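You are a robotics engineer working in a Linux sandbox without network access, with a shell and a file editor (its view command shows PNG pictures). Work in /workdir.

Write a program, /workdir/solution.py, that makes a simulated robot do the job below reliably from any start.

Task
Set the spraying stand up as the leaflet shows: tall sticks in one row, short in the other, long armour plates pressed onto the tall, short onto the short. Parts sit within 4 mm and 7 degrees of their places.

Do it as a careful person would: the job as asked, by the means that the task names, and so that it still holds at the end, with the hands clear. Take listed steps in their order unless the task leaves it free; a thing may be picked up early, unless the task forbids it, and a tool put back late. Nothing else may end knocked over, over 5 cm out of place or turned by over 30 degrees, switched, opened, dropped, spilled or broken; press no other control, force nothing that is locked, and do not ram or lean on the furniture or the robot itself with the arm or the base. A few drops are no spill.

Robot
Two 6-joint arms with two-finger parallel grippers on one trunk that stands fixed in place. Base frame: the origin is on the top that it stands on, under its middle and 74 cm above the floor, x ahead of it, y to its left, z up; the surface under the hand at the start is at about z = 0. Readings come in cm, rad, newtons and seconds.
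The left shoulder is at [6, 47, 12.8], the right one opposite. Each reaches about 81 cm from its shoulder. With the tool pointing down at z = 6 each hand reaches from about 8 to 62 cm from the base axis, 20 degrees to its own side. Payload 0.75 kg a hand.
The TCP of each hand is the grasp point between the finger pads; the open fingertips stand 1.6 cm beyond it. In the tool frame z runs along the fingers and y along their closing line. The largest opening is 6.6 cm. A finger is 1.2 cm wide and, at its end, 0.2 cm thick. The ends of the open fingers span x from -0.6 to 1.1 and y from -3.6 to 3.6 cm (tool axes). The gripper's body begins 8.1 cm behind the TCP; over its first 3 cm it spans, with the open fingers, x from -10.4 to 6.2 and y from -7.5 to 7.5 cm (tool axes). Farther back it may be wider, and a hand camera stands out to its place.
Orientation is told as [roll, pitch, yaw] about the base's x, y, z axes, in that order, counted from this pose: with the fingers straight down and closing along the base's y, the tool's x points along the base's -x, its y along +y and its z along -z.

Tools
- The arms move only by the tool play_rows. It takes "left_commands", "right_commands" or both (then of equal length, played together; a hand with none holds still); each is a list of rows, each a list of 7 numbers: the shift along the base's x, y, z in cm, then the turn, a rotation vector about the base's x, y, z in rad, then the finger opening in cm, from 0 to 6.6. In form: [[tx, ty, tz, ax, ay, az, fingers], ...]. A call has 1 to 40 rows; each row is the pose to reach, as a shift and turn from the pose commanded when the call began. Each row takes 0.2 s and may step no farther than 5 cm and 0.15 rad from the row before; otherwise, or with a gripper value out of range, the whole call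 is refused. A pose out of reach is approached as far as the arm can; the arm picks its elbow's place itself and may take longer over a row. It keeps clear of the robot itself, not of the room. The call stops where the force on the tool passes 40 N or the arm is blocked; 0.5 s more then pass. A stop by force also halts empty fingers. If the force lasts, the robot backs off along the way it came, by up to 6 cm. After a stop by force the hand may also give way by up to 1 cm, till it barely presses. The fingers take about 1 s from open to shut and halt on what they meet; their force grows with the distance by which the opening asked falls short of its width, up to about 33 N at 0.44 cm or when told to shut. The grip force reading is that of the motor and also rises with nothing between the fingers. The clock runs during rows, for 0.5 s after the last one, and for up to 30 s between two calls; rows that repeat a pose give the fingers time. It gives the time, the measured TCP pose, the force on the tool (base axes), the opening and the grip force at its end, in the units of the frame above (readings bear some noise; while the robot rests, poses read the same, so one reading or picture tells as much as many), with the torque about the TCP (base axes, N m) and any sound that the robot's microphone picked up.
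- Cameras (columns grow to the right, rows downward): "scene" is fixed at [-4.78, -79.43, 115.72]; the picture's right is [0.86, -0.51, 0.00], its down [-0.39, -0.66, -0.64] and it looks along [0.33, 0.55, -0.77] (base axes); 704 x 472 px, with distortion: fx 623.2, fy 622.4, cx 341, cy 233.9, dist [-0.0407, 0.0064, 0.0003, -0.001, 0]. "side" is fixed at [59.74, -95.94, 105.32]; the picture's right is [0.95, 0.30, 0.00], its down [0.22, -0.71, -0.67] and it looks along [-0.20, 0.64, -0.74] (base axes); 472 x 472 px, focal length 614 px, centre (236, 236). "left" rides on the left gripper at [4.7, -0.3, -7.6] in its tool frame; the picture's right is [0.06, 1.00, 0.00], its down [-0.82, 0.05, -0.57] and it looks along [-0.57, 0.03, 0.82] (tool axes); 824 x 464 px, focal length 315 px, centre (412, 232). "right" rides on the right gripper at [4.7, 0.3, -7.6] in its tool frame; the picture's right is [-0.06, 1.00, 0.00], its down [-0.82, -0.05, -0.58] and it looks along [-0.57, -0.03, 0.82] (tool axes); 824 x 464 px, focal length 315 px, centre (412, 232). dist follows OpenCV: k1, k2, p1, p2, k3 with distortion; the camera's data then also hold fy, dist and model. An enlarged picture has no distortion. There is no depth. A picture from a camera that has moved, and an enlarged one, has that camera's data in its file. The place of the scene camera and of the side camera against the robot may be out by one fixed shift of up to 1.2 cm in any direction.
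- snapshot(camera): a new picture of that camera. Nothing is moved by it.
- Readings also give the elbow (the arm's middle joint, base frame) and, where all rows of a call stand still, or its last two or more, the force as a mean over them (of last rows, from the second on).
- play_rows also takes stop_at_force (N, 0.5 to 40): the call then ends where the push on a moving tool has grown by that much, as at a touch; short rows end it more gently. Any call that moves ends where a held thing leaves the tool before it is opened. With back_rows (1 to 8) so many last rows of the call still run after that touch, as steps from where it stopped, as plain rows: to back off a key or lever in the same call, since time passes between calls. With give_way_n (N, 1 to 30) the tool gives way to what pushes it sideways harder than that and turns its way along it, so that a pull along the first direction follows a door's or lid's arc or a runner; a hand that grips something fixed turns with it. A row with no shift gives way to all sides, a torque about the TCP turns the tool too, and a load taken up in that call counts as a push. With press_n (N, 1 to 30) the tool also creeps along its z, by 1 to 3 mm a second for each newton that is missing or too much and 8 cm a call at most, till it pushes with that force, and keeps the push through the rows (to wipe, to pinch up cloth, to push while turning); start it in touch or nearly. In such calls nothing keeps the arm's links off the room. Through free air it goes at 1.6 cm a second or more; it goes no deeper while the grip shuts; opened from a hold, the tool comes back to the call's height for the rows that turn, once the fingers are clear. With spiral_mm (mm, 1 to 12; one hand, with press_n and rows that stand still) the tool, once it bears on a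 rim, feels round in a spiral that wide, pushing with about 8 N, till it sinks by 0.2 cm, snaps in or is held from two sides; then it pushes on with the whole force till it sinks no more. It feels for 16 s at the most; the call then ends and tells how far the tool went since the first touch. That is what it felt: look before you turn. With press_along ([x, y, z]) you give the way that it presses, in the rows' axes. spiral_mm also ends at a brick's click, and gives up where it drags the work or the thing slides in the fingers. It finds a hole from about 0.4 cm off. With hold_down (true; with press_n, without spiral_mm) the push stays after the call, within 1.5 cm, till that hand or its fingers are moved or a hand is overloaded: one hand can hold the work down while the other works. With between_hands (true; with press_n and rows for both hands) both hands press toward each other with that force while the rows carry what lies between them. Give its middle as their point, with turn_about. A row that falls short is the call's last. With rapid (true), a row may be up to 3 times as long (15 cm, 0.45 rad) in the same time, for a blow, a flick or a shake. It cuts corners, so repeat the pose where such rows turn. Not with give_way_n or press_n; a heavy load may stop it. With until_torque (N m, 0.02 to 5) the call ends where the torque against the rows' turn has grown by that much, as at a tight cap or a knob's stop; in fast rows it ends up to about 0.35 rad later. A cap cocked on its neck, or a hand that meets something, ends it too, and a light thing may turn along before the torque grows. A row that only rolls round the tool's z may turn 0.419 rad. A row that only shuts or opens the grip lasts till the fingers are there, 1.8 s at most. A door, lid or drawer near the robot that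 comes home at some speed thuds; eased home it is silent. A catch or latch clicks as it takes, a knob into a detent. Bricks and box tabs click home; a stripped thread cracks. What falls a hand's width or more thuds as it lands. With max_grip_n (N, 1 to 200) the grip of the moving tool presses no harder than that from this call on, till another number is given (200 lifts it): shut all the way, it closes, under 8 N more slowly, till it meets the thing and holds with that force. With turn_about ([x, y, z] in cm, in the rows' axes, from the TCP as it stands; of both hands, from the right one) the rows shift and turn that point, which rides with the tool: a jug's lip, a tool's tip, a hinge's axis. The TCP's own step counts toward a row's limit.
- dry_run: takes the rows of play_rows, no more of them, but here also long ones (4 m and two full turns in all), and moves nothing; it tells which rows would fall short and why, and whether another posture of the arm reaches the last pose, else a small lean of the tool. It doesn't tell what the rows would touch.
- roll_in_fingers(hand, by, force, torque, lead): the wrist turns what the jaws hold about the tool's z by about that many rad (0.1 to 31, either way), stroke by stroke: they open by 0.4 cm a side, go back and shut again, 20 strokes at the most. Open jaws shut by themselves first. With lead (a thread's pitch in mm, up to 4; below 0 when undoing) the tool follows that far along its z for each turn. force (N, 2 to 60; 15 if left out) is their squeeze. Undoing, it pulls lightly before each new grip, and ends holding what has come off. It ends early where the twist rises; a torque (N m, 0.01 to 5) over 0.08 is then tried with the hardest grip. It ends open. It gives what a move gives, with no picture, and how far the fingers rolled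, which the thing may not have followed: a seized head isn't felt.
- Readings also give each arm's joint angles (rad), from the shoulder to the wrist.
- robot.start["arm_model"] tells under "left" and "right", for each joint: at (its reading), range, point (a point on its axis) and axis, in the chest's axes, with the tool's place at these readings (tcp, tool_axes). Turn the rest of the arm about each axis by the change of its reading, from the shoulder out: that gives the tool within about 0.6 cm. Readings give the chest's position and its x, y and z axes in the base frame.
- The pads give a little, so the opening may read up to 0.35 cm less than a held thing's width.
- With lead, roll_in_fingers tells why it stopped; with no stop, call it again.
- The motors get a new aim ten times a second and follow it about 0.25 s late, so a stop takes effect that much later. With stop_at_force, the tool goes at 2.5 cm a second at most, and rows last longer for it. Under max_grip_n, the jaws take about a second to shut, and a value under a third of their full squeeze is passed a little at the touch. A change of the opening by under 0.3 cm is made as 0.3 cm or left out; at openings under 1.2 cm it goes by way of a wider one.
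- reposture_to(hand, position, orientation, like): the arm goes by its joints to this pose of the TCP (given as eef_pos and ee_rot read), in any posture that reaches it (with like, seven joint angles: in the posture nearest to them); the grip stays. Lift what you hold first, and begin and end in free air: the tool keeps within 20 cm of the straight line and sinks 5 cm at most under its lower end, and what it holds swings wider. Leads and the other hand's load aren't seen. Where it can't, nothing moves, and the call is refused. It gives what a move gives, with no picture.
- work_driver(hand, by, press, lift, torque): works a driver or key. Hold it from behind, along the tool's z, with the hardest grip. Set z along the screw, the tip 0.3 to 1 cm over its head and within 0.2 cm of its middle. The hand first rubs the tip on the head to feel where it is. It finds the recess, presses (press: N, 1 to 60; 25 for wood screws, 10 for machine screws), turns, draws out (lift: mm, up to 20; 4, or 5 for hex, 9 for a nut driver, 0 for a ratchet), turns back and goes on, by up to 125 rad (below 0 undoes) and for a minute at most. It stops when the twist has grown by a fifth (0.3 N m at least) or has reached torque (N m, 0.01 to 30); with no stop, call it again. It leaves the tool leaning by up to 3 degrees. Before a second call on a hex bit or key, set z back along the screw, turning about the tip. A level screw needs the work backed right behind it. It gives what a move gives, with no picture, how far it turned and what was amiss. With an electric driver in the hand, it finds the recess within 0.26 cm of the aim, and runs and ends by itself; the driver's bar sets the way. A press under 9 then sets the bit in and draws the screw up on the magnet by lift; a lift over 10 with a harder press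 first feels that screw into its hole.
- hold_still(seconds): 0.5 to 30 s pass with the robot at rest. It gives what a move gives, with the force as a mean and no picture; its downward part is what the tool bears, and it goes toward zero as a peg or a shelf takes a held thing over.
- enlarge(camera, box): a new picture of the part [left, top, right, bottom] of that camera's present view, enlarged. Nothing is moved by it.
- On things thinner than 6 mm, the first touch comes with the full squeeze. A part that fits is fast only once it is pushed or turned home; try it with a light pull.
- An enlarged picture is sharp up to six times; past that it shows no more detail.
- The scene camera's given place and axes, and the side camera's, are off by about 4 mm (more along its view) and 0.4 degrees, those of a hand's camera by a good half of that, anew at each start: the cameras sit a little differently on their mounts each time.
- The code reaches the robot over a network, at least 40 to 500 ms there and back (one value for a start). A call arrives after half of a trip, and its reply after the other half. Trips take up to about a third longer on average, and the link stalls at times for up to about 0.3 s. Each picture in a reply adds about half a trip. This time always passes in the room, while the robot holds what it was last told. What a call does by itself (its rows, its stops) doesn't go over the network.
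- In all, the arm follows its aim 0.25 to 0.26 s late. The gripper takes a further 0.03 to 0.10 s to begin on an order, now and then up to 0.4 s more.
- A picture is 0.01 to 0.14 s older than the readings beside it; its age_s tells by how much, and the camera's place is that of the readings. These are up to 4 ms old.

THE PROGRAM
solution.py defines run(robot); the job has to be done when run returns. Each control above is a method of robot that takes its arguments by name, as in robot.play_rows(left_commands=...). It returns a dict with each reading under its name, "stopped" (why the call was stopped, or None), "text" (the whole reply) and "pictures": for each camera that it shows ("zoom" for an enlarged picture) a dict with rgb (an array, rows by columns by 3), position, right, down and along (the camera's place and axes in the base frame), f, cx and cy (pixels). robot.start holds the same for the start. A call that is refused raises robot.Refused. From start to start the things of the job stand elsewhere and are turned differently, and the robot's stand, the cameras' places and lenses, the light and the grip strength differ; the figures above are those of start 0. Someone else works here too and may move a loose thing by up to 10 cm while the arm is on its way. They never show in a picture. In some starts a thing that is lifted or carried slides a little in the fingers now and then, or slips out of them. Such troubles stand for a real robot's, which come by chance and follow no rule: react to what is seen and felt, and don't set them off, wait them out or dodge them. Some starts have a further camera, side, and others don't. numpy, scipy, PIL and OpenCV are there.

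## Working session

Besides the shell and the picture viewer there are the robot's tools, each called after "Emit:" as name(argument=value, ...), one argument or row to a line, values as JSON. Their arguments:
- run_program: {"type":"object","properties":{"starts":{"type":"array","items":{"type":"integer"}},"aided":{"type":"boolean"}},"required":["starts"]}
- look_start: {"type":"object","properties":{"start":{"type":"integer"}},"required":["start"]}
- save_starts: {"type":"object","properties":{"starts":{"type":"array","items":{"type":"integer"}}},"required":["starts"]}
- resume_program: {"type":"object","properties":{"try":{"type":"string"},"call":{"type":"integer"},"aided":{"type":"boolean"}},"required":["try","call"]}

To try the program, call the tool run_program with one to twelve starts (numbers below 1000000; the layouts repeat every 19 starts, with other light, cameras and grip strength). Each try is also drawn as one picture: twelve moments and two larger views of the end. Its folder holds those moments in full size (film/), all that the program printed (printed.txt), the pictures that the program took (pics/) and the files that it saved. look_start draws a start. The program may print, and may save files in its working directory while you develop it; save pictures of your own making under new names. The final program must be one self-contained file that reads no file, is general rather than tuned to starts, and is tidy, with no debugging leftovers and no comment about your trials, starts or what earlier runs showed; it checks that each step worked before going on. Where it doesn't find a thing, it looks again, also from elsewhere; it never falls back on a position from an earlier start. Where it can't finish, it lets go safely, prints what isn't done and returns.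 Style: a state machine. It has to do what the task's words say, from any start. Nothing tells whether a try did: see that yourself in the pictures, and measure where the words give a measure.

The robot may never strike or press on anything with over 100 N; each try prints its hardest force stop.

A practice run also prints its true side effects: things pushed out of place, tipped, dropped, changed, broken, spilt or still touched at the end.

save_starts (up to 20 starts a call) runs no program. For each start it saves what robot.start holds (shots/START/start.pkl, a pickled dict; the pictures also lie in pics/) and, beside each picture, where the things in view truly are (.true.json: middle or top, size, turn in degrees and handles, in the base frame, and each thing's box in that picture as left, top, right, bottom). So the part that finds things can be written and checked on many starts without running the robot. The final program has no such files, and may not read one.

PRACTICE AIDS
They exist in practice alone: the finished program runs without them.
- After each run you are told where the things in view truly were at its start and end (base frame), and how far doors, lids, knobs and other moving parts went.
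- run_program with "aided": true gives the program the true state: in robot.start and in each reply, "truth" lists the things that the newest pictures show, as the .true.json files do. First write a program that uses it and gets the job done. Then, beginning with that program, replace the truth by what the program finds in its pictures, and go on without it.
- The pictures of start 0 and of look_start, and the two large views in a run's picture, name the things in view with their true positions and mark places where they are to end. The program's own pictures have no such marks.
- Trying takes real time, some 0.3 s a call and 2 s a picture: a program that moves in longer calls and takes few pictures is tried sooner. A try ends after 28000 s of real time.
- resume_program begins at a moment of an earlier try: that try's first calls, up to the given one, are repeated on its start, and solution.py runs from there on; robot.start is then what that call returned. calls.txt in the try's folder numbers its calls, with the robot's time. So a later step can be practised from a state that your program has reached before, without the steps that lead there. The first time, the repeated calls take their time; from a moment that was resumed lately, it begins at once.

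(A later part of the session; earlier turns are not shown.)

```bash
cd /workdir; cat src/50_things.py src/80_hold.py
```

```text
# ------------------------------------------------------------------- things

def enter_box(origin, rays, half):
    """How far along each ray a box is entered, inf for a miss; all in the box's axes."""
    rays = np.where(np.abs(rays) < 1e-9, 1e-9, rays)
    a, b = (-half - origin) / rays, (half - origin) / rays
    near, far = np.minimum(a, b).max(-1), np.maximum(a, b).min(-1)
    return np.where((near <= far) & (near > 0), near, np.inf)


class Solids:
    """Boxes, each a pose and half sizes, to keep clear of and to hide things."""
    FAR = 7.0

    def __init__(self, boxes):
        self.boxes = [(T, np.asarray(half, float)) for T, half in boxes]

    def distance(self, points):
        """From each point to the nearest box, up to FAR; negative inside."""
        flat = points.reshape(-1, 3)
        low, high = flat.min(0) - self.FAR, flat.max(0) + self.FAR
        nearest = np.full(len(flat), self.FAR)
        for T, half in self.boxes:
            extent = np.abs(T[:3, :3]) @ half
            if np.all(T[:3, 3] + extent > low) and np.all(T[:3, 3] - extent < high):
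                x, y, z = np.abs(T[:3, :3].T @ (flat - T[:3, 3]).T) - half[:, None]
                outside = np.sqrt(np.maximum(x, 0) ** 2 + np.maximum(y, 0) ** 2 + np.maximum(z, 0) ** 2)
                nearest = np.minimum(nearest, outside + np.minimum(np.maximum(np.maximum(x, y), z), 0))
        return nearest.reshape(points.shape[:-1])

    def hit(self, origin, rays):
        return np.min([enter_box((origin - T[:3, 3]) @ T[:3, :3], rays @ T[:3, :3], half)
                       for T, half in self.boxes], 0)

    def height(self, points):
        """The height of the topmost surface at these places."""
        return 50 - self.hit(points * [1, 1, 0] + 50 * EZ, -EZ)


def grasp(point, yaw, lean, depth):
    """The tool's pose when a point lies between the pads, so far behind the fingertips."""
    R = tool_rotation(yaw * DEG, lean * DEG)
    return pose(point - R @ (0.15, 0, FINGER_TIP - depth), R)


class Grasps:
    """Ways to hold a part: tool poses in its axes, widths, costs, and which will do for mounting it."""

    def __init__(self, rows):
        self.tools, self.widths, self.costs, self.firm = map(np.array, zip(*rows))


class Stick:
    """A painting stick along its z: peg, coloured body, collar, pointed pin."""
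    RADIUS, PEG, COLLAR, PIN = 0.6, 1.6, 0.3, 1.0
    ATTITUDES = [rot(EY * 90 * DEG), rot(EY * -90 * DEG)]
    SYMMETRIES = np.array([flat_pose(0, 0, turn * DEG) for turn in range(0, 360, 15)])
    RESTS, SETTLING = ATTITUDES[:1], [0]
    STRAY = 0.0

    def __init__(self, name, length, colour):
        self.name, self.colour = name, colour
        self.half = np.array([self.RADIUS, self.RADIUS, length / 2])
        self.low, self.high = self.PEG - length / 2, length / 2 - self.PIN - self.COLLAR
        self.seat = -self.low
        self.hull = np.vstack([circle(z * EZ, self.RADIUS, 8)[0] for z in (self.low, self.high)])
        self.balls = np.array([[0, 0, z, self.RADIUS] for z in np.linspace(0.5 - length / 2, length / 2 - 0.5, 9)])
        high = [(grasp((self.high - drop) * EZ, 0, lean, 0.95), 2 * self.RADIUS,
                 0.1 * drop + ramp((self.high - drop - self.low) * np.sin(lean * DEG), 3.6, 5.0) + 0.3 * (lean < 10), True)
                for lean in (5, 15, 24, 32, 39, 46, 53) for drop in (1.3, 2.4)]
        by_tips = [(grasp((self.high - 2.4) * EZ, 0, lean, 0.15), 2 * self.RADIUS, 1.5, lean < 70)
                   for lean in (-45, -38, 52, 60, 67, 90)]
        self.grasps = Grasps(high + by_tips)

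    @staticmethod
    def end_on(T, eye):
        """Whether too little of the body shows from there."""
        return abs(unit(eye - T[:3, 3]) @ T[:3, 2]) > np.cos(20 * DEG)

    def depth(self, T):
        """How far it reaches down from its middle."""
        return max(abs(T[2, 2]) * self.half[2], 0.7 * abs(T[2, 2]) * self.half[2] + self.RADIUS)

    @staticmethod
    def levelled(R):
        axis = unit(R[:, 2] * [1, 1, 0])
        return np.c_[-EZ, np.cross(EZ, axis), axis]

    @staticmethod
    def oddness(T):
        return 0.0

    def core(self, T):
        return apply(T, segment(self.low * EZ, self.high * EZ, 0.5)[0])

    def outline(self, eye):
        """Points on the coloured body's outline as seen from eye, their tangents and outward directions."""
        heading = np.arctan2(eye[1], eye[0])
        grazing = np.arccos(self.RADIUS / max(np.hypot(eye[0], eye[1]), self.RADIUS))
        pieces = []
        for angle in (heading - grazing, heading + grazing):
            outward = rot(EZ * angle) @ EX
            points, tangents = segment(self.low * EZ, self.high * EZ, 0.3)
            pieces.append((points + self.RADIUS * outward, tangents, np.tile(outward, (len(points), 1))))
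        for z, end in ((self.low, -1), (self.high, 1)):
            far_side = end < 0 and eye[2] < z
            outward = rot(np.outer(heading + np.pi * far_side + np.linspace(-1, 1, 7), EZ)) @ EX
            pieces.append((z * EZ + self.RADIUS * outward, np.cross(EZ, outward), np.tile(end * EZ, (7, 1))))
        return stacked(pieces)

    def shows_in(self, view, T):
        return view.colour_at(self.colour, self.core(T)).mean() > 0.4

    def mismatch(self, view, T):
        """Low where the body has its colour and the white collar is at the right end."""
        collar, peg = view.colour_at("grey", apply(T, np.outer([self.high + 0.2, self.low - 0.2], EZ)))
        return 1 - view.colour_at(self.colour, self.core(T)).mean() + 0.3 * (1 - collar + peg)


class Plate:
    """An armour plate: a channel along its x, open towards -z, with a round socket in its middle."""
    WALL, SOCKET = 0.2, 0.66
    ATTITUDES = [rot(axis * angle * DEG) for axis, angle in
                 ((EX, 0), (EX, 90), (EX, -90), (EX, 180), (EY, 90), (EY, -90))]
    SYMMETRIES = np.array([flat_pose(0, 0, turn * DEG) for turn in (0, 180)])
    RESTS, SETTLING = ATTITUDES[:2], [0, -15 * DEG, 15 * DEG]
    STRAY = 0.6
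    colour = "grey"

    def __init__(self, name, length, stick):
        self.name, self.stick = name, stick
        self.half = x, y, z = np.array([length / 2, 0.9, 0.65])
        self.seat = stick.seat + stick.high + stick.COLLAR + z
        self.hull = CORNERS * self.half
        self.balls = np.array([[a, b, 0, z] for a in np.linspace(0.5 - x, x - 0.5, 5) for b in (-0.35, 0.35)])
        leans, depths = np.arange(-180, 180, 7.5), (0.45, 0.3, 0.15, -0.1)
        across = [(grasp(np.zeros(3), 0, lean, depth), 2 * y, 2 * (0.45 - depth), abs(lean) < 50 and depth > 0)
                  for lean in leans for depth in depths]
        endwise = [(grasp(np.zeros(3), 90, lean, depth), length, 2 * (0.45 - depth) + 0.8, False)
                   for lean in leans for depth in depths]
        flatwise = [(pose(rotation=rot(EX * side * DEG)) @ grasp(np.zeros(3), 0, lean, depth), 2 * z, 1.4 - 2 * depth, False)
                    for side in (-90, 90) for lean in leans[np.abs(leans) < 61] for depth in depths[:3:2]]
        self.grasps = Grasps(across + endwise + flatwise)
        t, inner, roof = self.WALL / 2, y - self.WALL, z - self.WALL
        self.pieces = Solids([(pose((0, 0, z - t)), (x, y, t)), (pose((0, y - t, 0)), (x, t, z)),
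                              (pose((0, t - y, 0)), (x, t, z))]
                             + [(flat_pose(0, 0, turn * DEG), (0.95 * self.SOCKET, 0.25, z)) for turn in (0, 45, -45)])
        profile = np.array([[0, -y, z], [0, y, z], [0, y, -z], [0, inner, -z], [0, inner, roof],
                            [0, -inner, roof], [0, -inner, -z], [0, -y, -z]])
        normals = np.cross(EX, unit(np.roll(profile, -1, 0) - profile))
        lines = [(profile[k] - x * EX, profile[k] + x * EX, normals[k] + normals[k - 1], k < 2, k not in (3, 6))
                 for k in (0, 1, 2, 3, 6, 7)]
        lines += [(profile[k] + end, profile[(k + 1) % 8] + end, normals[k] + unit(end), False, k in (0, 1, 7))
                  for k in range(8) for end in (x * EX, -x * EX)]
        pieces = [(*circle(-z * EZ, self.SOCKET, 14)[:2], np.tile(-EZ, (14, 1)), *np.zeros((2, 14), bool))]
        for a, b, outward, *flags in lines:
            points, tangents = segment(a, b, 0.25)
            pieces.append((points, tangents, np.tile(unit(outward), (len(points), 1)), *np.tile(flags, (len(points), 1)).T))
        *self.edges, self.creases, self.outer = stacked(pieces)

    @staticmethod
    def end_on(T, eye):
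        return False

    def depth(self, T):
        return np.abs(T[2, :3]) @ self.half

    @staticmethod
    def levelled(R):
        """The nearest attitude in which it lies flat on one of its faces."""
        up = R[:, np.abs(R[2]).argmax()]
        up = up * np.sign(up[2])
        return rot(np.cross(up, EZ) / np.sinc(angle_between(up, EZ) / np.pi)) @ R

    @staticmethod
    def oddness(T):
        """How seldom a plate lies so."""
        return float(T[2, 2] < 0.99) + float(T[2, 2] < -0.5) + 2.0 * (abs(T[2, 0]) > 0.7)

    def core(self, T):
        """Points on the face that lies uppermost, where the light shows its colour."""
        axis = np.abs(T[2, :3]).argmax()
        points = np.mgrid[-0.8:0.8:5j, -0.6:0.6:3j, -0.6:0.6:3j].reshape(3, -1).T
        points[:, axis] = np.sign(T[2, axis])
        return apply(T, points * self.half)

    def _clear(self, eye):
        """For each edge point, how far beyond it the sight goes on, as a share of its distance."""
        points, _, outward = self.edges
        return self.pieces.hit(eye, points + 0.03 * outward - eye) - 1

    def outline(self, eye):
        """Points on the outline and the outer creases as seen from eye, their tangents and outward directions."""
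        beyond = self._clear(eye)
        return [column[np.isinf(beyond) | (self.creases & (beyond > 0))] for column in self.edges]

    def shows_in(self, view, T):
        """Whether the upper face is grey and has edges all round."""
        axis = np.abs(T[2, :3]).argmax()
        corners = np.insert([(-1, -1), (1, -1), (1, 1), (-1, 1)], axis, np.sign(T[2, axis]), axis=1)
        corners = apply(T, corners * self.half)
        points, tangents = stacked(segment(a, b, 0.25) for a, b in zip(corners, np.roll(corners, 1, 0)))
        plain = view.contrast(points, tangents, round(0.05 * view.scale_at(T[:3, 3])) + 1)[view.shows(points)]
        return view.colour_at(self.colour, self.core(T)).mean() > 0.6 and plain.sum() > 0.75 * len(plain)

    def _wrong_face(self, view, T):
        """Above zero where a smooth face shows in place of the socket, or the other way round."""
        facing = np.sign(apply(inv(T), view.eye)[2])
        along = np.linspace(-1, 1, 21)
        points = apply(T, [[(x, y, facing * self.half[2]) for x in along] for y in np.linspace(-0.55, 0.55, 7)])
        pixels = view.project(points)
        if not view.shows(points).all():
            return 0.0
        light = np.log(sample(view.rgb, pixels).mean(2) / 256 + 12)
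        light = light - light.mean(1, keepdims=True) - np.outer(light @ along / (along @ along), along)
        across, (dx, dy) = pixels[-1, 10] - pixels[0, 10], unit(pixels[3, -1] - pixels[3, 0])
        return facing * (ramp(light.std(), 0.03, 0.1) - 0.5) * ramp(abs(across @ (dy, -dx)), 2.5, 6)

    def mismatch(self, view, T):
        """Low where the edges that should show do so, the plate covers no ground and nothing round it is grey."""
        scale, eye = view.scale_at(T[:3, 3]), apply(inv(T), view.eye)
        step = max(1, int(scale / 10))
        grey, mat, wood, dark, free, bare = (view.masks[name][::step, ::step] / 255
                                             for name in ("grey", "mat", "wood", "dark", "free", "bare"))
        covered = np.isfinite(self.pieces.hit(eye, view.rays(view.pixel_grid(step)) @ T[:3, :3]))
        area = np.sum(np.where(covered, np.maximum(mat, wood) * (1 - dark), grey * bare) * free) * (step / scale) ** 2
        points, tangents = (column[self.outer & (self._clear(eye) > 0)] for column in self.edges[:2])
        points, tangents = apply(T, points), tangents @ T[:3, :3].T
        lengths = np.linalg.norm(view.project(points + 0.25 * tangents) - view.project(points), axis=1) / scale
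        edges = np.nansum((0.6 - view.contrast(points, tangents, round(0.02 * scale))) * lengths * view.shows(points))
        return area / 8 + 0.05 * edges + 0.25 * self._wrong_face(view, T)


TALL_STICK, SHORT_STICK = Stick("tall stick", 9.9, "red"), Stick("short stick", 6.9, "yellow")
LONG_PLATE, SHORT_PLATE = Plate("long plate", 4.4, TALL_STICK), Plate("short plate", 3.0, SHORT_STICK)
# The leaflet's steps: each kind of part, and the holes of the stand that it goes to.
STEPS = {TALL_STICK: range(0, 4), LONG_PLATE: range(0, 4), SHORT_STICK: range(4, 8), SHORT_PLATE: range(4, 8)}


@dataclass(eq=False)
class Part:
    kind: object
    T: np.ndarray
    sights: list = field(default_factory=list)
    failures: float = 0
    failed_grasps: list = field(default_factory=list)
    home: bool = False

    @property
    def centre(self):
        return self.T[:3, 3]

    @property
    def upright(self):
        return self.T[2, 2] > np.cos(45 * DEG)


@dataclass(eq=False)
class Place:
    """A pose in which a part rests or is to rest: on the ground, in a hole, or mounted for good."""
    T: np.ndarray
    in_hole: bool = False
    mount: tuple = None
    part: Part = None


@dataclass
class Fit:
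    """A part's fitted pose; seen and found are shares of its outline in the first view."""
    kind: object
    T: np.ndarray
    seen: float
    found: float


def closest_twin(kind, T, other):
    """Of the poses in which the part looks as in T, the one that is turned least from the other."""
    twins = T @ kind.SYMMETRIES
    return twins[np.einsum("nij,ij->n", twins[:, :3, :3], other[:3, :3]).argmax()]


def fit_pose(kind, start, views, frame, sigma, reaches=(0.5, 0.25, 0.12)):
    """Fits a part's outline to the views; it may leave start by about sigma, told in the axes of frame."""
    R, step, T = frame[:3, :3], np.zeros(6), start
    seen = found = 0.0
    for reach in reaches:
        marks = []
        for view in views:
            local, tangents, outward = kind.outline(apply(inv(T), view.eye))
            use = view.shows(apply(T, local))
            scale = view.scale_at(T[:3, 3])
            hits, normals, pixels = view.trace(apply(T, local[use]), tangents[use] @ T[:3, :3].T,
                                               outward[use] @ T[:3, :3].T, kind.colour,
                                               max(2, round(reach * scale)), kind.STRAY)
            marks.append((view, local[use][hits], normals, pixels, scale, use))
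        for narrowing in (0.7, 0.4, 0.3):
            information, pull = np.diag(1 / np.square(sigma)), -step / np.square(sigma)
            for view, local, normals, pixels, scale, use in marks[::-1]:
                points = apply(T, local)
                misses = np.nan_to_num(np.sum((pixels - view.project(points)) * normals, 1), nan=99)
                G = np.nan_to_num(view.gradient(points, normals))
                A = np.c_[G @ R, np.cross(points - frame[:3, 3] - R @ step[:3], G) @ R]
                weighted = A.T * robust_weights(misses, max(narrowing * reach * scale, 1.5)) / (1 + 0.03 * scale) ** 2
                information, pull = information + weighted @ A, pull + weighted @ misses
                seen, found = use.mean(), np.sum(np.abs(misses) < 1 + 0.035 * scale) / max(use.sum(), 1)
            step = step + np.linalg.solve(information, pull)
            T = nudged(frame, step) @ inv(frame) @ start
    return Fit(kind, T, seen, found)


def guesses_from_blob(view, blob, ground, tilt, kinds):
    """Poses on the ground, tilted so, that would give a blob about this outline: each with its error."""
    directions = circle(np.zeros(3), 1, 16)[0][:, :2]
    extent = (blob @ directions.T).max(0) + 0.5
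    middle = (blob.min(0) + blob.max(0)) / 2
    turns = tilt @ rot(np.outer(np.arange(0, 180, 6) * DEG, EZ))
    for kind in kinds:
        for attitude in kind.ATTITUDES:
            rotations = turns @ attitude
            heights = ground + np.abs(rotations[:, 2]) @ kind.half
            centres = np.array([view.on_level(middle, z) for z in heights])
            upper = kind.hull[kind.hull @ attitude[2] > 0]
            for hull in [kind.hull] + [upper] * isinstance(kind, Plate):
                gaps = extent - (view.project(hull @ rotations.swapaxes(1, 2) + centres[:, None]) @ directions.T).max(1)
                shifts = gaps @ directions / 8
                errors = np.nan_to_num(np.abs(gaps - shifts @ directions.T).mean(1), nan=1e3)
                k = errors.argmin()
                T = pose(view.on_level(middle + shifts[k], heights[k]), rotations[k])
                yield errors[k] / view.scale_at(centres[k]), kind, T


def find_rack(views, mat, kind):
    """The pose of the rack in which these sticks stand, or None."""
    scale = 4
    low, high = mat[:2, 3] - MAT_HALF - 3, mat[:2, 3] + MAT_HALF + 3
    levels = RACK_TOP + np.linspace(0.6, kind.high - kind.low - 0.6, 4)
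    votes = np.min([sum(top_view(view, kind.colour, z, low, high, scale) for view in views)
                    / (0.7 + sum(top_view(view, "free", z, low, high, scale) for view in views)) for z in levels], 0)
    votes = cv2.GaussianBlur(votes, (0, 0), 1.5)
    peaks = np.argwhere((votes > 0.25) & (votes == cv2.dilate(votes, np.ones((21, 21))))) / scale + low
    best = (0.0, None)
    for a, b in itertools.combinations(peaks, 2):
        if abs(np.linalg.norm(b - a) - np.ptp(RACK_HOLES[:, 1])) < 1:
            rack = flat_pose(*(a + b) / 2, np.arctan2(a[0] - b[0], b[1] - a[1]), RACK_TOP - RACK_HALF[2])
            score = sample(votes, (apply(rack, RACK_HOLES)[:, :2] - low)[:, ::-1] * scale).mean()
            best = max(best, (score, rack), key=lambda entry: entry[0])
    return best[1] if best[0] > 0.3 else None


def find_leaflet(views, mat):
    """The pose of the middle of the leaflet's foot, or None."""
    scale = 3
    low, high = mat[:2, 3] + [MAT_HALF[0] - 3, -55], mat[:2, 3] + [MAT_HALF[0] + 25, 55]
    paper, wood, blue, free = (sum(top_view(view, name, 0.3, low, high, scale) for view in views)
                               for name in ("grey", "wood", "mat", "free"))
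    contrast = (paper - 3 * wood - 3 * blue).clip(-free, free) / (free + 0.3)
    cells = np.moveaxis(np.mgrid[-36:37, -84:85], 0, -1) / scale
    best = (0.0, None)
    for yaw in np.arange(-15, 15.1, 0.5) * DEG:
        x, y = np.moveaxis(cells @ rot(EZ * yaw)[:2, :2], -1, 0)
        beyond = np.maximum(-x, np.abs(y) - LEAFLET_WIDTH / 2)
        kernel = np.clip(-beyond * scale, -1, 1) * (np.abs(beyond) < 2) * (x < 6)
        scores = cv2.filter2D(contrast, -1, kernel / np.abs(kernel).sum(), borderType=cv2.BORDER_CONSTANT)
        if scores.max() > best[0]:
            best = scores.max(), flat_pose(*(np.unravel_index(scores.argmax(), scores.shape) + low * scale) / scale, yaw)
    return best[1] if best[0] > 0.3 else None


# ------------------------------------------------------- a part in the fingers

class Hold:
    """A part between the fingers; T is its pose in the tool's axes."""
    PADS = pose((0.15, 0, 0.9))

    def __init__(self, arm, part, width):
        self.arm, self.part, self.kind, self.width = arm, part, part.kind, width
        self.T = inv(arm.tool) @ part.T
        self.T[1, 3] = 0.0
        if isinstance(self.kind, Stick):
            axis = unit(self.T[:3, 2] * [1, 0, 1])
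            self.T[:3, :3] = np.c_[np.cross(EY, axis), EY, axis]
            self.pinch = apply(self.T, apply(inv(self.T), self.PADS[:3, 3]) * EZ)
        self.taken = self.T
        self.attempts = 0

    @property
    def lost(self):
        return self.arm.opening < 0.6

    @property
    def square(self):
        """Whether the opening is what the part's width lets expect."""
        return abs(self.arm.opening + 0.12 - self.width) < 0.14

    @property
    def firm(self):
        """Whether the part is held so that it can be mounted."""
        return isinstance(self.kind, Stick) or (abs(self.T[1, 1]) > np.cos(7 * DEG) and self.T[2, 2] < -0.5
                                                and abs(apply(inv(self.T), self.PADS[:3, 3])[0]) < 1.0)

    @property
    def foot(self):
        """The middle of the part's underside, in the tool's axes."""
        return apply(self.T, -self.kind.half * EZ)

    def balls(self):
        own = np.c_[apply(self.T, self.kind.balls[:, :3]), self.kind.balls[:, 3]]
        return np.vstack([hand_balls(self.width), own])

    def _fit_stick(self, view):
        """A stick slides along itself and swings about the pads: its coloured run tells how far."""
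        kind = self.kind
        across, _, along = apply(inv(self.T), self.pinch)
        start, pinch = view.tool @ self.T @ pose(across * EX), along * EZ
        fit = fit_pose(kind, start, [view], start @ pose(pinch), (1e-3, 0.25, 1e-3, 3 * DEG, 1e-3, 1e-3), (0.3, 0.15))
        if not view.shows(apply(fit.T, kind.low * EZ)):
            return fit
        pivot = fit.T @ pose(pinch)
        turns, slides = (grid.ravel() for grid in np.meshgrid(np.arange(-40, 40.1, 1) * DEG, np.arange(-3, 3, 0.1)))
        depths = np.array([-0.4, -0.2, -0.1, 0.1, 0.2, 0.4, 0.8, 1.5])
        front = np.sign(apply(inv(pivot), view.eye)[0]) * 0.4
        probes = np.array([(front, y, z) for y in (-0.45, 0.45) for z in np.r_[kind.low + depths, kind.high - depths]])
        points = apply(pivot, (probes - pinch + slides[:, None, None] * EZ) @ rot(np.outer(turns, EY)).swapaxes(1, 2))
        wrong = np.where(view.shows(points), np.abs(view.colour_at(kind.colour, points) - np.tile(depths > 0, 4)), 0.15)
        k = np.argmin(wrong.sum(1) + 0.6 * np.abs(slides) + 3 * np.abs(turns))
        frame = pivot @ pose(rotation=rot(EY * turns[k]))
        sigma = (0.2, 0.25, 0.5, 3 * DEG, 10 * DEG, 1e-3)
        return fit_pose(kind, frame @ pose(slides[k] * EZ - pinch), [view], frame, sigma, (0.25, 0.12, 0.12))

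    def _fit_plate(self, view):
        pads = view.tool @ self.PADS
        askew = 1.5 * DEG if self.square else 15 * DEG
        sigma = (0.25, 0.1 if self.square else 0.25, 0.25, askew, 8 * DEG, askew)

        def fitted(step):
            start = nudged(pads, np.array(step, float)) @ inv(self.PADS) @ self.taken
            return fit_pose(self.kind, start, [view], pads, sigma, (0.4, 0.2, 0.1))

        fit = fitted([0] * 6)
        if fit.found < 0.9:
            steps = [(x, 0, z, 0, turn * DEG, 0) for x in (-0.7, 0, 0.7) for z in (-0.7, 0, 0.7)
                     for turn in (-25, 0, 25)]
            other = max(map(fitted, steps), key=lambda fit: fit.found * fit.seen)
            if other.found * other.seen > fit.found * fit.seen + 0.15:
                fit, self.taken = other, inv(view.tool) @ other.T
        return fit

    def measure(self, view, world):
        """Fits the part's pose in the fingers anew, and hides it in the view; tells whether it showed."""
        whole = copy.copy(view)
        whole.masks = dict(view.masks, free=np.pad(~view.blank()[2:-2, 2:-2], 2))
        sight = world.sight(whole, apply(view.tool, self.T[:3, 3]), self.kind.half.max() + 4) or whole
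        self.fit = fit = self._fit_stick(sight) if isinstance(self.kind, Stick) else self._fit_plate(sight)
        if fit.found > 0.5:
            self.T = inv(view.tool) @ fit.T
        box = apply(view.tool @ self.T, CORNERS * (self.kind.half + 0.3))
        view.masks["free"] = view.masks["free"] & ~view.silhouette(box)
        return fit.found > 0.5
```

```bash
cd /workdir; cat src/60_world.py
```

```text
# -------------------------------------------------------------------- world

class World:
    """What is known of the table: its fixtures, the loose parts and the parts on the stand."""
    TABLE_LOW, TABLE_HIGH = np.array([2.0, -58.0]), np.array([66.0, 58.0])
    ARM_BASE_HALF, MAST_HALF = (10.0, 10.0, 1.2), (5.0, 5.0, 3.0)
    ARM_BASE_GUARD, MAST_GUARD = (11.3, 11.1, 8.7), (6.3, 6.3, 6.9)

    def __init__(self, calibration, mat, arms):
        self.calibration, self.mat, self.arms = calibration, mat, arms
        self.racks = {}
        self.leaflet = None
        self.loose = []
        self.mounted = {}
        self.cells = np.mgrid[self.TABLE_LOW[0]:self.TABLE_HIGH[0]:2.5, self.TABLE_LOW[1]:self.TABLE_HIGH[1]:2.5,
                              0:1].reshape(3, -1).T
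        self.unseen, self.doubts = np.zeros((2, len(self.cells)))

    def seat(self, kind, hole):
        """The pose in which a part belongs."""
        return self.calibration.stand @ flat_pose(*HOLES[hole, :2], 90 * DEG, STAND_TOP + kind.seat)

    def grounds(self):
        """The boxes on which parts can lie."""
        stand = self.calibration.stand
        boxes = [(pose((40, 0, -5)), (200, 200, 5)), (self.mat, (*MAT_HALF, MAT_TOP)), (stand, (*STAND_HALF, STAND_TOP))]
        for side in (-1, 1):
            boxes.append((stand @ pose((side * (STAND_HALF[0] + 0.6), 0, 1.3)), (0.6, 2.7, 0.6)))
            boxes.append((stand @ pose((0, side * (STAND_HALF[1] + 0.6), 1.3)), (2.7, 0.6, 0.6)))
        return boxes + [(rack, RACK_HALF) for rack in self.racks.values()]

    def _leaflet_card(self):
        """The leaflet's face; until it is found, one that may stand anywhere behind the mat."""
        foot = self.mat @ pose((MAT_HALF[0] + 2, 0, 0)) if self.leaflet is None else self.leaflet
        width = LEAFLET_WIDTH + (20 if self.leaflet is None else 1)
        slope = pose((0, 0, 0.5), rot(-EY * LEAFLET_SLOPE))
        return foot @ slope @ pose((LEAFLET_LENGTH / 2 - 0.5, 0, -1.5)), (LEAFLET_LENGTH / 2 + 0.5, width / 2, 1.5)

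    def fixtures(self):
        boxes = [self._leaflet_card(), (pose((0, 0, 3)), self.MAST_HALF), (pose((0, 0, 60)), (2.5, 2.5, 60))]
        for x, y, _ in (arm.kin.shoulder for arm in self.arms):
            boxes += [(pose((x, y, 1.2)), self.ARM_BASE_HALF), (pose((x, y, 7)), (6, 6, 7))]
        return boxes

    def guards(self):
        """The boxes round the robot's body that its controller lets no hand enter, going by its own readings."""
        return [(pose(), self.MAST_GUARD)] + [(pose(arm.kin.shoulder * [1, 1, 0]), half) for arm in self.arms
                                              for half in (self.ARM_BASE_GUARD, (5.8, 5.8, 17.0))]

    def part_boxes(self, without=None):
        return [(part.T, part.kind.half) for part in [*self.loose, *self.mounted.values()] if part is not without]

    def solids(self, without=None):
        return Solids(self.grounds() + self.fixtures() + self.part_boxes(without))

    def is_ready(self, kind, place):
        """Whether a part can go there now: the place is free and, on the stand, a plate finds its stick."""
        bare = isinstance(kind, Plate) and place.mount and (kind.stick, place.mount[1]) not in self.mounted
        return not bare and self.is_free(kind, place.T)

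    def is_free(self, kind, T, only=None):
        """Whether a part could take this pose without touching a loose one, or only this one."""
        boxes = [(part.T, part.kind.half) for part in self.loose if only in (None, part)]
        return not boxes or (Solids(boxes).distance(apply(T, kind.balls[:, :3])) - kind.balls[:, 3]).min() > -0.35

    def open_places(self, kind):
        """The places on the stand that still wait for a part of this kind."""
        return [Place(self.seat(kind, hole), mount=(kind, hole)) for hole in STEPS[kind]
                if (kind, hole) not in self.mounted]

    def free_spots(self, kind):
        """A few points on the mat, between the arms, with room round them for a part."""
        spots = apply(self.mat, [(x, y, MAT_TOP + 1) for x in (-11, -8, -5) for y in np.arange(-20, 21, 2.5)])
        room = Solids(self.grounds()[2:] + self.part_boxes()).distance(spots) - kind.half.max()
        merit = np.where(room > 1.2, np.minimum(room, 3.5) - 0.25 * np.abs(spots[:, 1]), -np.inf)
        for _ in range(3):
            if np.isfinite(merit.max()):
                spot = spots[merit.argmax()]
                merit[np.linalg.norm(spots - spot, axis=1) < 4.5] = -np.inf
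                yield spot

    def empty_holes(self, kind):
        """The places in the racks and on the stand where a stick of this kind could stand."""
        holes = [pose(hole + kind.seat * EZ) for rack in self.racks.values() for hole in apply(rack, RACK_HOLES)]
        holes += [place.T for place in self.open_places(kind)]
        return [Place(T, in_hole=True) for T in holes if self.is_free(kind, T)]

    def resting_places(self, kind, upright=False):
        """Where a part can be put down for the time being: in empty holes and on the mat."""
        places = self.empty_holes(kind) if isinstance(kind, Stick) else []
        places += [Place(pose((*spot[:2], MAT_TOP + np.abs(rest[2]) @ kind.half), rot(EZ * yaw * DEG) @ rest))
                   for spot in self.free_spots(kind) for rest in kind.RESTS
                   for yaw in range(0, 180 if rest[2, 2] > 0.9 else 360, 30)]
        places.sort(key=lambda place: place.T[2, 2] < 0.9)
        return [place for place in places if place.T[2, 2] > 0.9 or not upright]

    def skew(self, mount):
        """By how much a mounted part was last seen turned out of line."""
        return offset(self.seat(*mount), self.mounted[mount].T)[5]

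    def missing(self, kind):
        """How many parts of this kind are neither mounted nor known to lie somewhere."""
        return len(self.open_places(kind)) - sum(part.kind is kind for part in self.loose)

    def suspect(self, point=None):
        """Marks the table as worth another search: most of all round this point, else round the mat."""
        self.cells[:, 2] = Solids(self.grounds()).height(self.cells) + 0.8
        if point is None:
            away = np.linalg.norm(np.maximum(np.abs(apply(inv(self.mat), self.cells))[:, :2] - MAT_HALF, 0), axis=1)
        else:
            away = np.linalg.norm(self.cells[:, :2] - point[:2], axis=1)
        exposed = Solids(self.fixtures()).hit(self.cells + 40 * EZ, -EZ) > 40
        self.unseen = np.maximum(self.unseen, exposed / (1 + (away / 9) ** 2) ** 1.5)

    def forget(self, part):
        if part in self.loose:
            self.loose.remove(part)
            self.suspect(part.centre)

    def strike_off(self, mount):
        """Notes that a mounted part is gone from its place."""
        if mount in self.mounted:
            self.suspect(self.mounted.pop(mount).centre)

    def _cover(self, view):
        rays = self.cells - view.eye
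        shown = view.shows(self.cells) & (self.solids().hit(view.eye, rays) > 1)
        self.unseen *= 1 - 0.95 * shown * ramp(rays @ view.T[:3, 2], 55, 20) * steepness(view.eye, self.cells)

    def sight(self, view, centre, radius, without=None):
        """The view cropped to a place, with all that stands before it masked out; None if out of the picture."""
        crop = view.cropped(centre, radius)
        if crop is not None:
            grid, (height, width) = crop.pixel_grid(3), crop.rgb.shape[:2]
            rays = unit(crop.rays(grid))
            depth = self.solids(without).hit(crop.eye, rays)
            nearer = depth < rays @ (centre - crop.eye)
            met = crop.eye + np.where(nearer, depth, 0)[..., None] * rays
            table_behind = np.any(np.abs(apply(inv(self.mat), crop.on_level(grid, 0.0))[..., :2]) > MAT_HALF, -1)
            hidden = (nearer & (met[..., 2] > centre[2] - 0.2) & (np.linalg.norm(met - centre, axis=-1) > 1.0)
                      & (table_behind | (met[..., 2] > MAT_TOP + 0.1)))
            bare = depth >= Solids(self.grounds()).hit(crop.eye, rays)
            hidden, bare = (mask.repeat(3, 0).repeat(3, 1)[:height, :width] for mask in (hidden, bare))
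            crop.masks["free"][hidden] = 0
            crop.masks["bare"] = grown(bare.astype(np.uint8) * 255, -3)
        return crop

    def sight_of(self, view, part):
        """The same for a part; None unless most of it shows."""
        sight = self.sight(view, part.centre, max(np.linalg.norm(part.kind.half), 2.5) + 0.6, part)
        shown = sight is not None and sight.shows(part.kind.core(part.T)).mean() > 0.7
        return sight if shown else None

    def fit_resting(self, kind, T, sights):
        """Fits a part that is mounted, stands in a hole, lies on the ground or leans on an edge."""
        centre, grounds = T[:3, 3], Solids(self.grounds())
        if isinstance(kind, Plate) and centre[2] > STAND_TOP + kind.seat - 1:
            return fit_pose(kind, T, sights, pose(centre), (0.3, 0.3, 0.2, 2 * DEG, 2 * DEG, 0.5))
        if isinstance(kind, Stick) and T[2, 2] > 0.9:
            foot = pose((*centre[:2], grounds.height(centre)))
            return fit_pose(kind, shifted(foot, kind.seat * EZ), sights, foot, (0.7, 0.7, 0.1, DEG, DEG, 1e-3))
        levels = grounds.height(apply(T, CORNERS * (kind.half + 0.3)))
        ground = levels[np.abs(levels - centre[2] + kind.depth(T)).argmin()]
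        level = pose(centre, kind.levelled(T[:3, :3]))
        leaning = np.ptp(levels) > 0.1 and not is_near(T, level, 1, 6 * DEG)
        T, give = (T, 7 * DEG) if leaning else (level, 0.7 * DEG)
        for _ in range(1 + leaning):
            T = shifted(T, (ground + kind.depth(T) - T[2, 3]) * EZ)
            fit = fit_pose(kind, T, sights, pose(T[:3, 3]), (2, 2, 0.04 + 0.06 * leaning, give, give, 0.5))
            T = fit.T
        return fit

    def _is_borne(self, fit):
        """Whether a loose part could rest like that: not sunk in the ground, and with something under its middle."""
        if fit.T[2, 3] > STAND_TOP + fit.kind.seat - 1 or (isinstance(fit.kind, Stick) and fit.T[2, 2] > 0.9):
            return True
        points = apply(fit.T, np.mgrid[-1:1:9j, -1:1:5j, -1:1:9j].reshape(3, -1).T * fit.kind.half)
        gaps = Solids(self.grounds()).distance(points)
        feet = points[gaps < 0.3, :2] - fit.T[:2, 3]
        return gaps.min() > -0.35 and len(feet) > 0 and (feet @ circle(np.zeros(3), 1, 8)[0][:, :2].T).max(0).min() > -0.3

    def _best_fit(self, guesses, sights):
        """The likeliest of these guesses, fitted."""
        fits = [self.fit_resting(kind, T, sights) for kind, T in guesses]
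        weights = np.array([min(sight.scale_at(fits[0].T[:3, 3]), 20) for sight in sights]) ** 2
        costs = [np.average([fit.kind.mismatch(sight, fit.T) for sight in sights], weights=weights)
                 - 0.3 * fit.found + 0.3 * (not self._is_borne(fit)) + 0.03 * fit.kind.oddness(fit.T) for fit in fits]
        return fits[np.argmin(costs)]

    def _blobs(self, view, colour, without=None):
        """Outlines of the patches of this colour that nothing known accounts for, and the ground under each."""
        known = view.blank()
        for T, half in [self._leaflet_card()] + self.part_boxes(without):
            view.silhouette(apply(T, np.mgrid[-1:1:9j, -1:1:9j, -1:1:2j].reshape(3, -1).T * half), known)
        for hole in apply(self.calibration.stand, HOLES):
            view.silhouette(circle(hole, RING_RADIUS + 0.1, 10)[0], known)
        patches = (view.masks[colour] & view.masks["free"] & ~grown(known, 1) > 127).astype(np.uint8)
        grounds = Solids([(shifted(T, 0.6 * EZ), half) for T, half in self.grounds()])
        for contour in cv2.findContours(grown(grown(patches, -1), 1), cv2.RETR_EXTERNAL, cv2.CHAIN_APPROX_NONE)[0]:
            blob = contour[:, 0].astype(float)
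            ray = view.rays(blob.mean(0))
            if ray[2] > -0.3 * np.linalg.norm(ray):
                continue
            point = view.eye + grounds.hit(view.eye, ray) * ray
            scale = view.scale_at(point)
            if (scale > 6 and 0.7 < cv2.contourArea(contour) / scale ** 2 < 22
                    and np.all(point[:2] > self.TABLE_LOW) and np.all(point[:2] < self.TABLE_HIGH)):
                yield blob, point

    def _guesses(self, view, blob, point, colour):
        """The likeliest kinds and poses for a blob: flat on each level near it, or leaning from one to another."""
        kinds = [kind for kind in STEPS if kind.colour == colour]
        ring, _, outward = circle(point, 2.2, 24)
        levels = Solids(self.grounds()).height(ring).round(1)
        supports = [(level, np.eye(3)) for level in np.unique(levels)]
        if len(supports) > 1:
            axis = unit(np.cross(levels @ outward, EZ))
            supports += [(levels.min(), rot(axis * lean * DEG)) for lean in (13, 27)]
        guesses = []
        for ground, tilt in supports:
            ranked = sorted(guesses_from_blob(view, blob, ground, tilt, kinds), key=lambda guess: guess[0])
            guesses += [guess for guess in ranked if guess[0] < ranked[0][0] + 0.1][:8]
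        return [(kind, T) for error, kind, T in guesses if error < 0.35]

    @staticmethod
    def _credible(fit, sight):
        return fit.seen > 0.55 and fit.found > 0.55 and fit.kind.shows_in(sight, fit.T)

    def study(self, part, view):
        """Judges anew what a loose part is and how it lies; tells whether the view bears it out."""
        sight = self.sight_of(view, part)
        if sight is None:
            return False
        guesses = [(part.kind, part.T)]
        if isinstance(part.kind, Plate) or not part.upright:
            for blob, point in self._blobs(view, part.kind.colour, part):
                if np.linalg.norm(point - part.centre) < 2:
                    guesses += self._guesses(view, blob, point, part.kind.colour)
        sights = [sight] + part.sights
        fit = self._best_fit(guesses, sights)
        if not self._credible(fit, sight) and part.sights:
            sights = [sight]
            fit = self._best_fit(guesses, sights)
        if not self._credible(fit, sight):
            return False
        part.kind, part.T = fit.kind, closest_twin(fit.kind, fit.T, part.T)
        part.sights = sights[:1] + sorted(sights[1:], key=lambda old: -old.scale_at(part.centre))[:2]
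        return True

    def verify(self, mount, view):
        """Whether the view shows a mounted part well, and at its place; one that is plainly gone is struck off."""
        part, seat = self.mounted[mount], self.seat(*mount)
        part.T = seat @ flat_pose(0, 0, self.skew(mount))
        sight, plate = self.sight_of(view, part), isinstance(part.kind, Plate)
        if sight is None or sight.scale_at(part.centre) < 10 or (plate and steepness(view.eye, part.centre) < 0.75):
            return False
        turns = (0, -20, 20, -45, 45, 70, -70) if plate else (0,)
        fit = self._best_fit([(part.kind, seat @ flat_pose(0, 0, turn * DEG)) for turn in turns], [sight])
        if self._credible(fit, sight) and np.linalg.norm(fit.T[:3, 3] - seat[:3, 3]) < 0.7:
            part.T = closest_twin(part.kind, fit.T, seat)
            return True
        if sight.colour_at(part.kind.colour, part.kind.core(seat)).mean() < 0.3:
            self.strike_off(mount)
        return False

    def _presence(self, view, part):
        """How much of a part shows its colour where it should be, and the sight; nan where the view can't tell."""
        sight = self.sight_of(view, part)
        if sight is None or sight.scale_at(part.centre) < 6 or part.kind.end_on(part.T, view.eye):
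            return np.nan, None
        return sight.colour_at(part.kind.colour, part.kind.core(part.T)).mean(), sight

    def _scan_holes(self, view, kind):
        """Keeps track of the bare sticks on the stand, and finds those that stand in a hole unnoticed."""
        for hole in STEPS[kind]:
            bare = [mount for mount in self.mounted if mount[1] == hole] == [(kind, hole)]
            if bare and self._presence(view, self.mounted[kind, hole])[0] < 0.1:
                self.strike_off((kind, hole))
        for place in self.empty_holes(kind) if self.missing(kind) > 0 else []:
            presence, sight = self._presence(view, Part(kind, place.T))
            if presence > 0.6:
                self._add(self.fit_resting(kind, place.T, [sight]), sight, place.mount)

    def scan(self, view):
        """Drops the parts that are gone, refines the loose ones that show well and adds new ones."""
        self._cover(view)
        for part in list(self.loose):
            presence, sight = self._presence(view, part)
            scales = [old.scale_at(part.centre) for old in part.sights]
            if presence < 0.15:
                self.forget(part)
            elif sight and (len(scales) < 2 or sight.scale_at(part.centre) > 1.5 * max(scales)):
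                self.study(part, view)
        for kind in (TALL_STICK, SHORT_STICK):
            self._scan_holes(view, kind)
        for colour in ("red", "yellow", "grey"):
            for blob, point in list(self._blobs(view, colour)):
                guesses = self._guesses(view, blob, point, colour)
                sight = self.sight(view, point, 3.0 if colour == "grey" else 6.0) if guesses else None
                if sight is not None:
                    self._add(self._best_fit(guesses, [sight]), sight)

    def add_rack(self, kind, rack, views):
        """Takes in a rack and the sticks that stand in it, and sets the rack right by them."""
        self.racks[kind] = rack
        parts = [Part(kind, pose(hole + kind.seat * EZ)) for hole in apply(rack, RACK_HOLES)]
        self.loose += parts
        shifts = []
        for part in parts:
            sights = [sight for sight in (self.sight_of(view, part) for view in views) if sight is not None]
            part.sights = sorted(sights, key=lambda sight: -sight.scale_at(part.centre))[:3]
            if part.sights:
                fit = self.fit_resting(kind, part.T, part.sights)
                shifts.append(fit.T[:3, 3] - part.centre)
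                part.T = fit.T
        if shifts:
            self.racks[kind] = shifted(rack, np.median(shifts, 0) * [1, 1, 0])

    def _add(self, fit, sight, mount=None):
        """Takes in a new part; if it does not show well enough, its place is marked for a closer look."""
        if Solids(self.part_boxes() + self.fixtures()).distance(fit.kind.core(fit.T)).min() < -0.1:
            return
        part = Part(fit.kind, fit.T, [sight])
        if not self._credible(fit, sight) or (isinstance(fit.kind, Plate) and (fit.seen < 0.75 or fit.found < 0.7)):
            cell = np.linalg.norm(self.cells - part.centre, axis=1).argmin()
            self.doubts[cell] += 1
            self.unseen[cell] += 20 * ramp(fit.found, 0.4, 0.9) / self.doubts[cell] ** 2
        elif mount:
            self.mounted[mount] = part
        else:
            self.loose.append(part)
```

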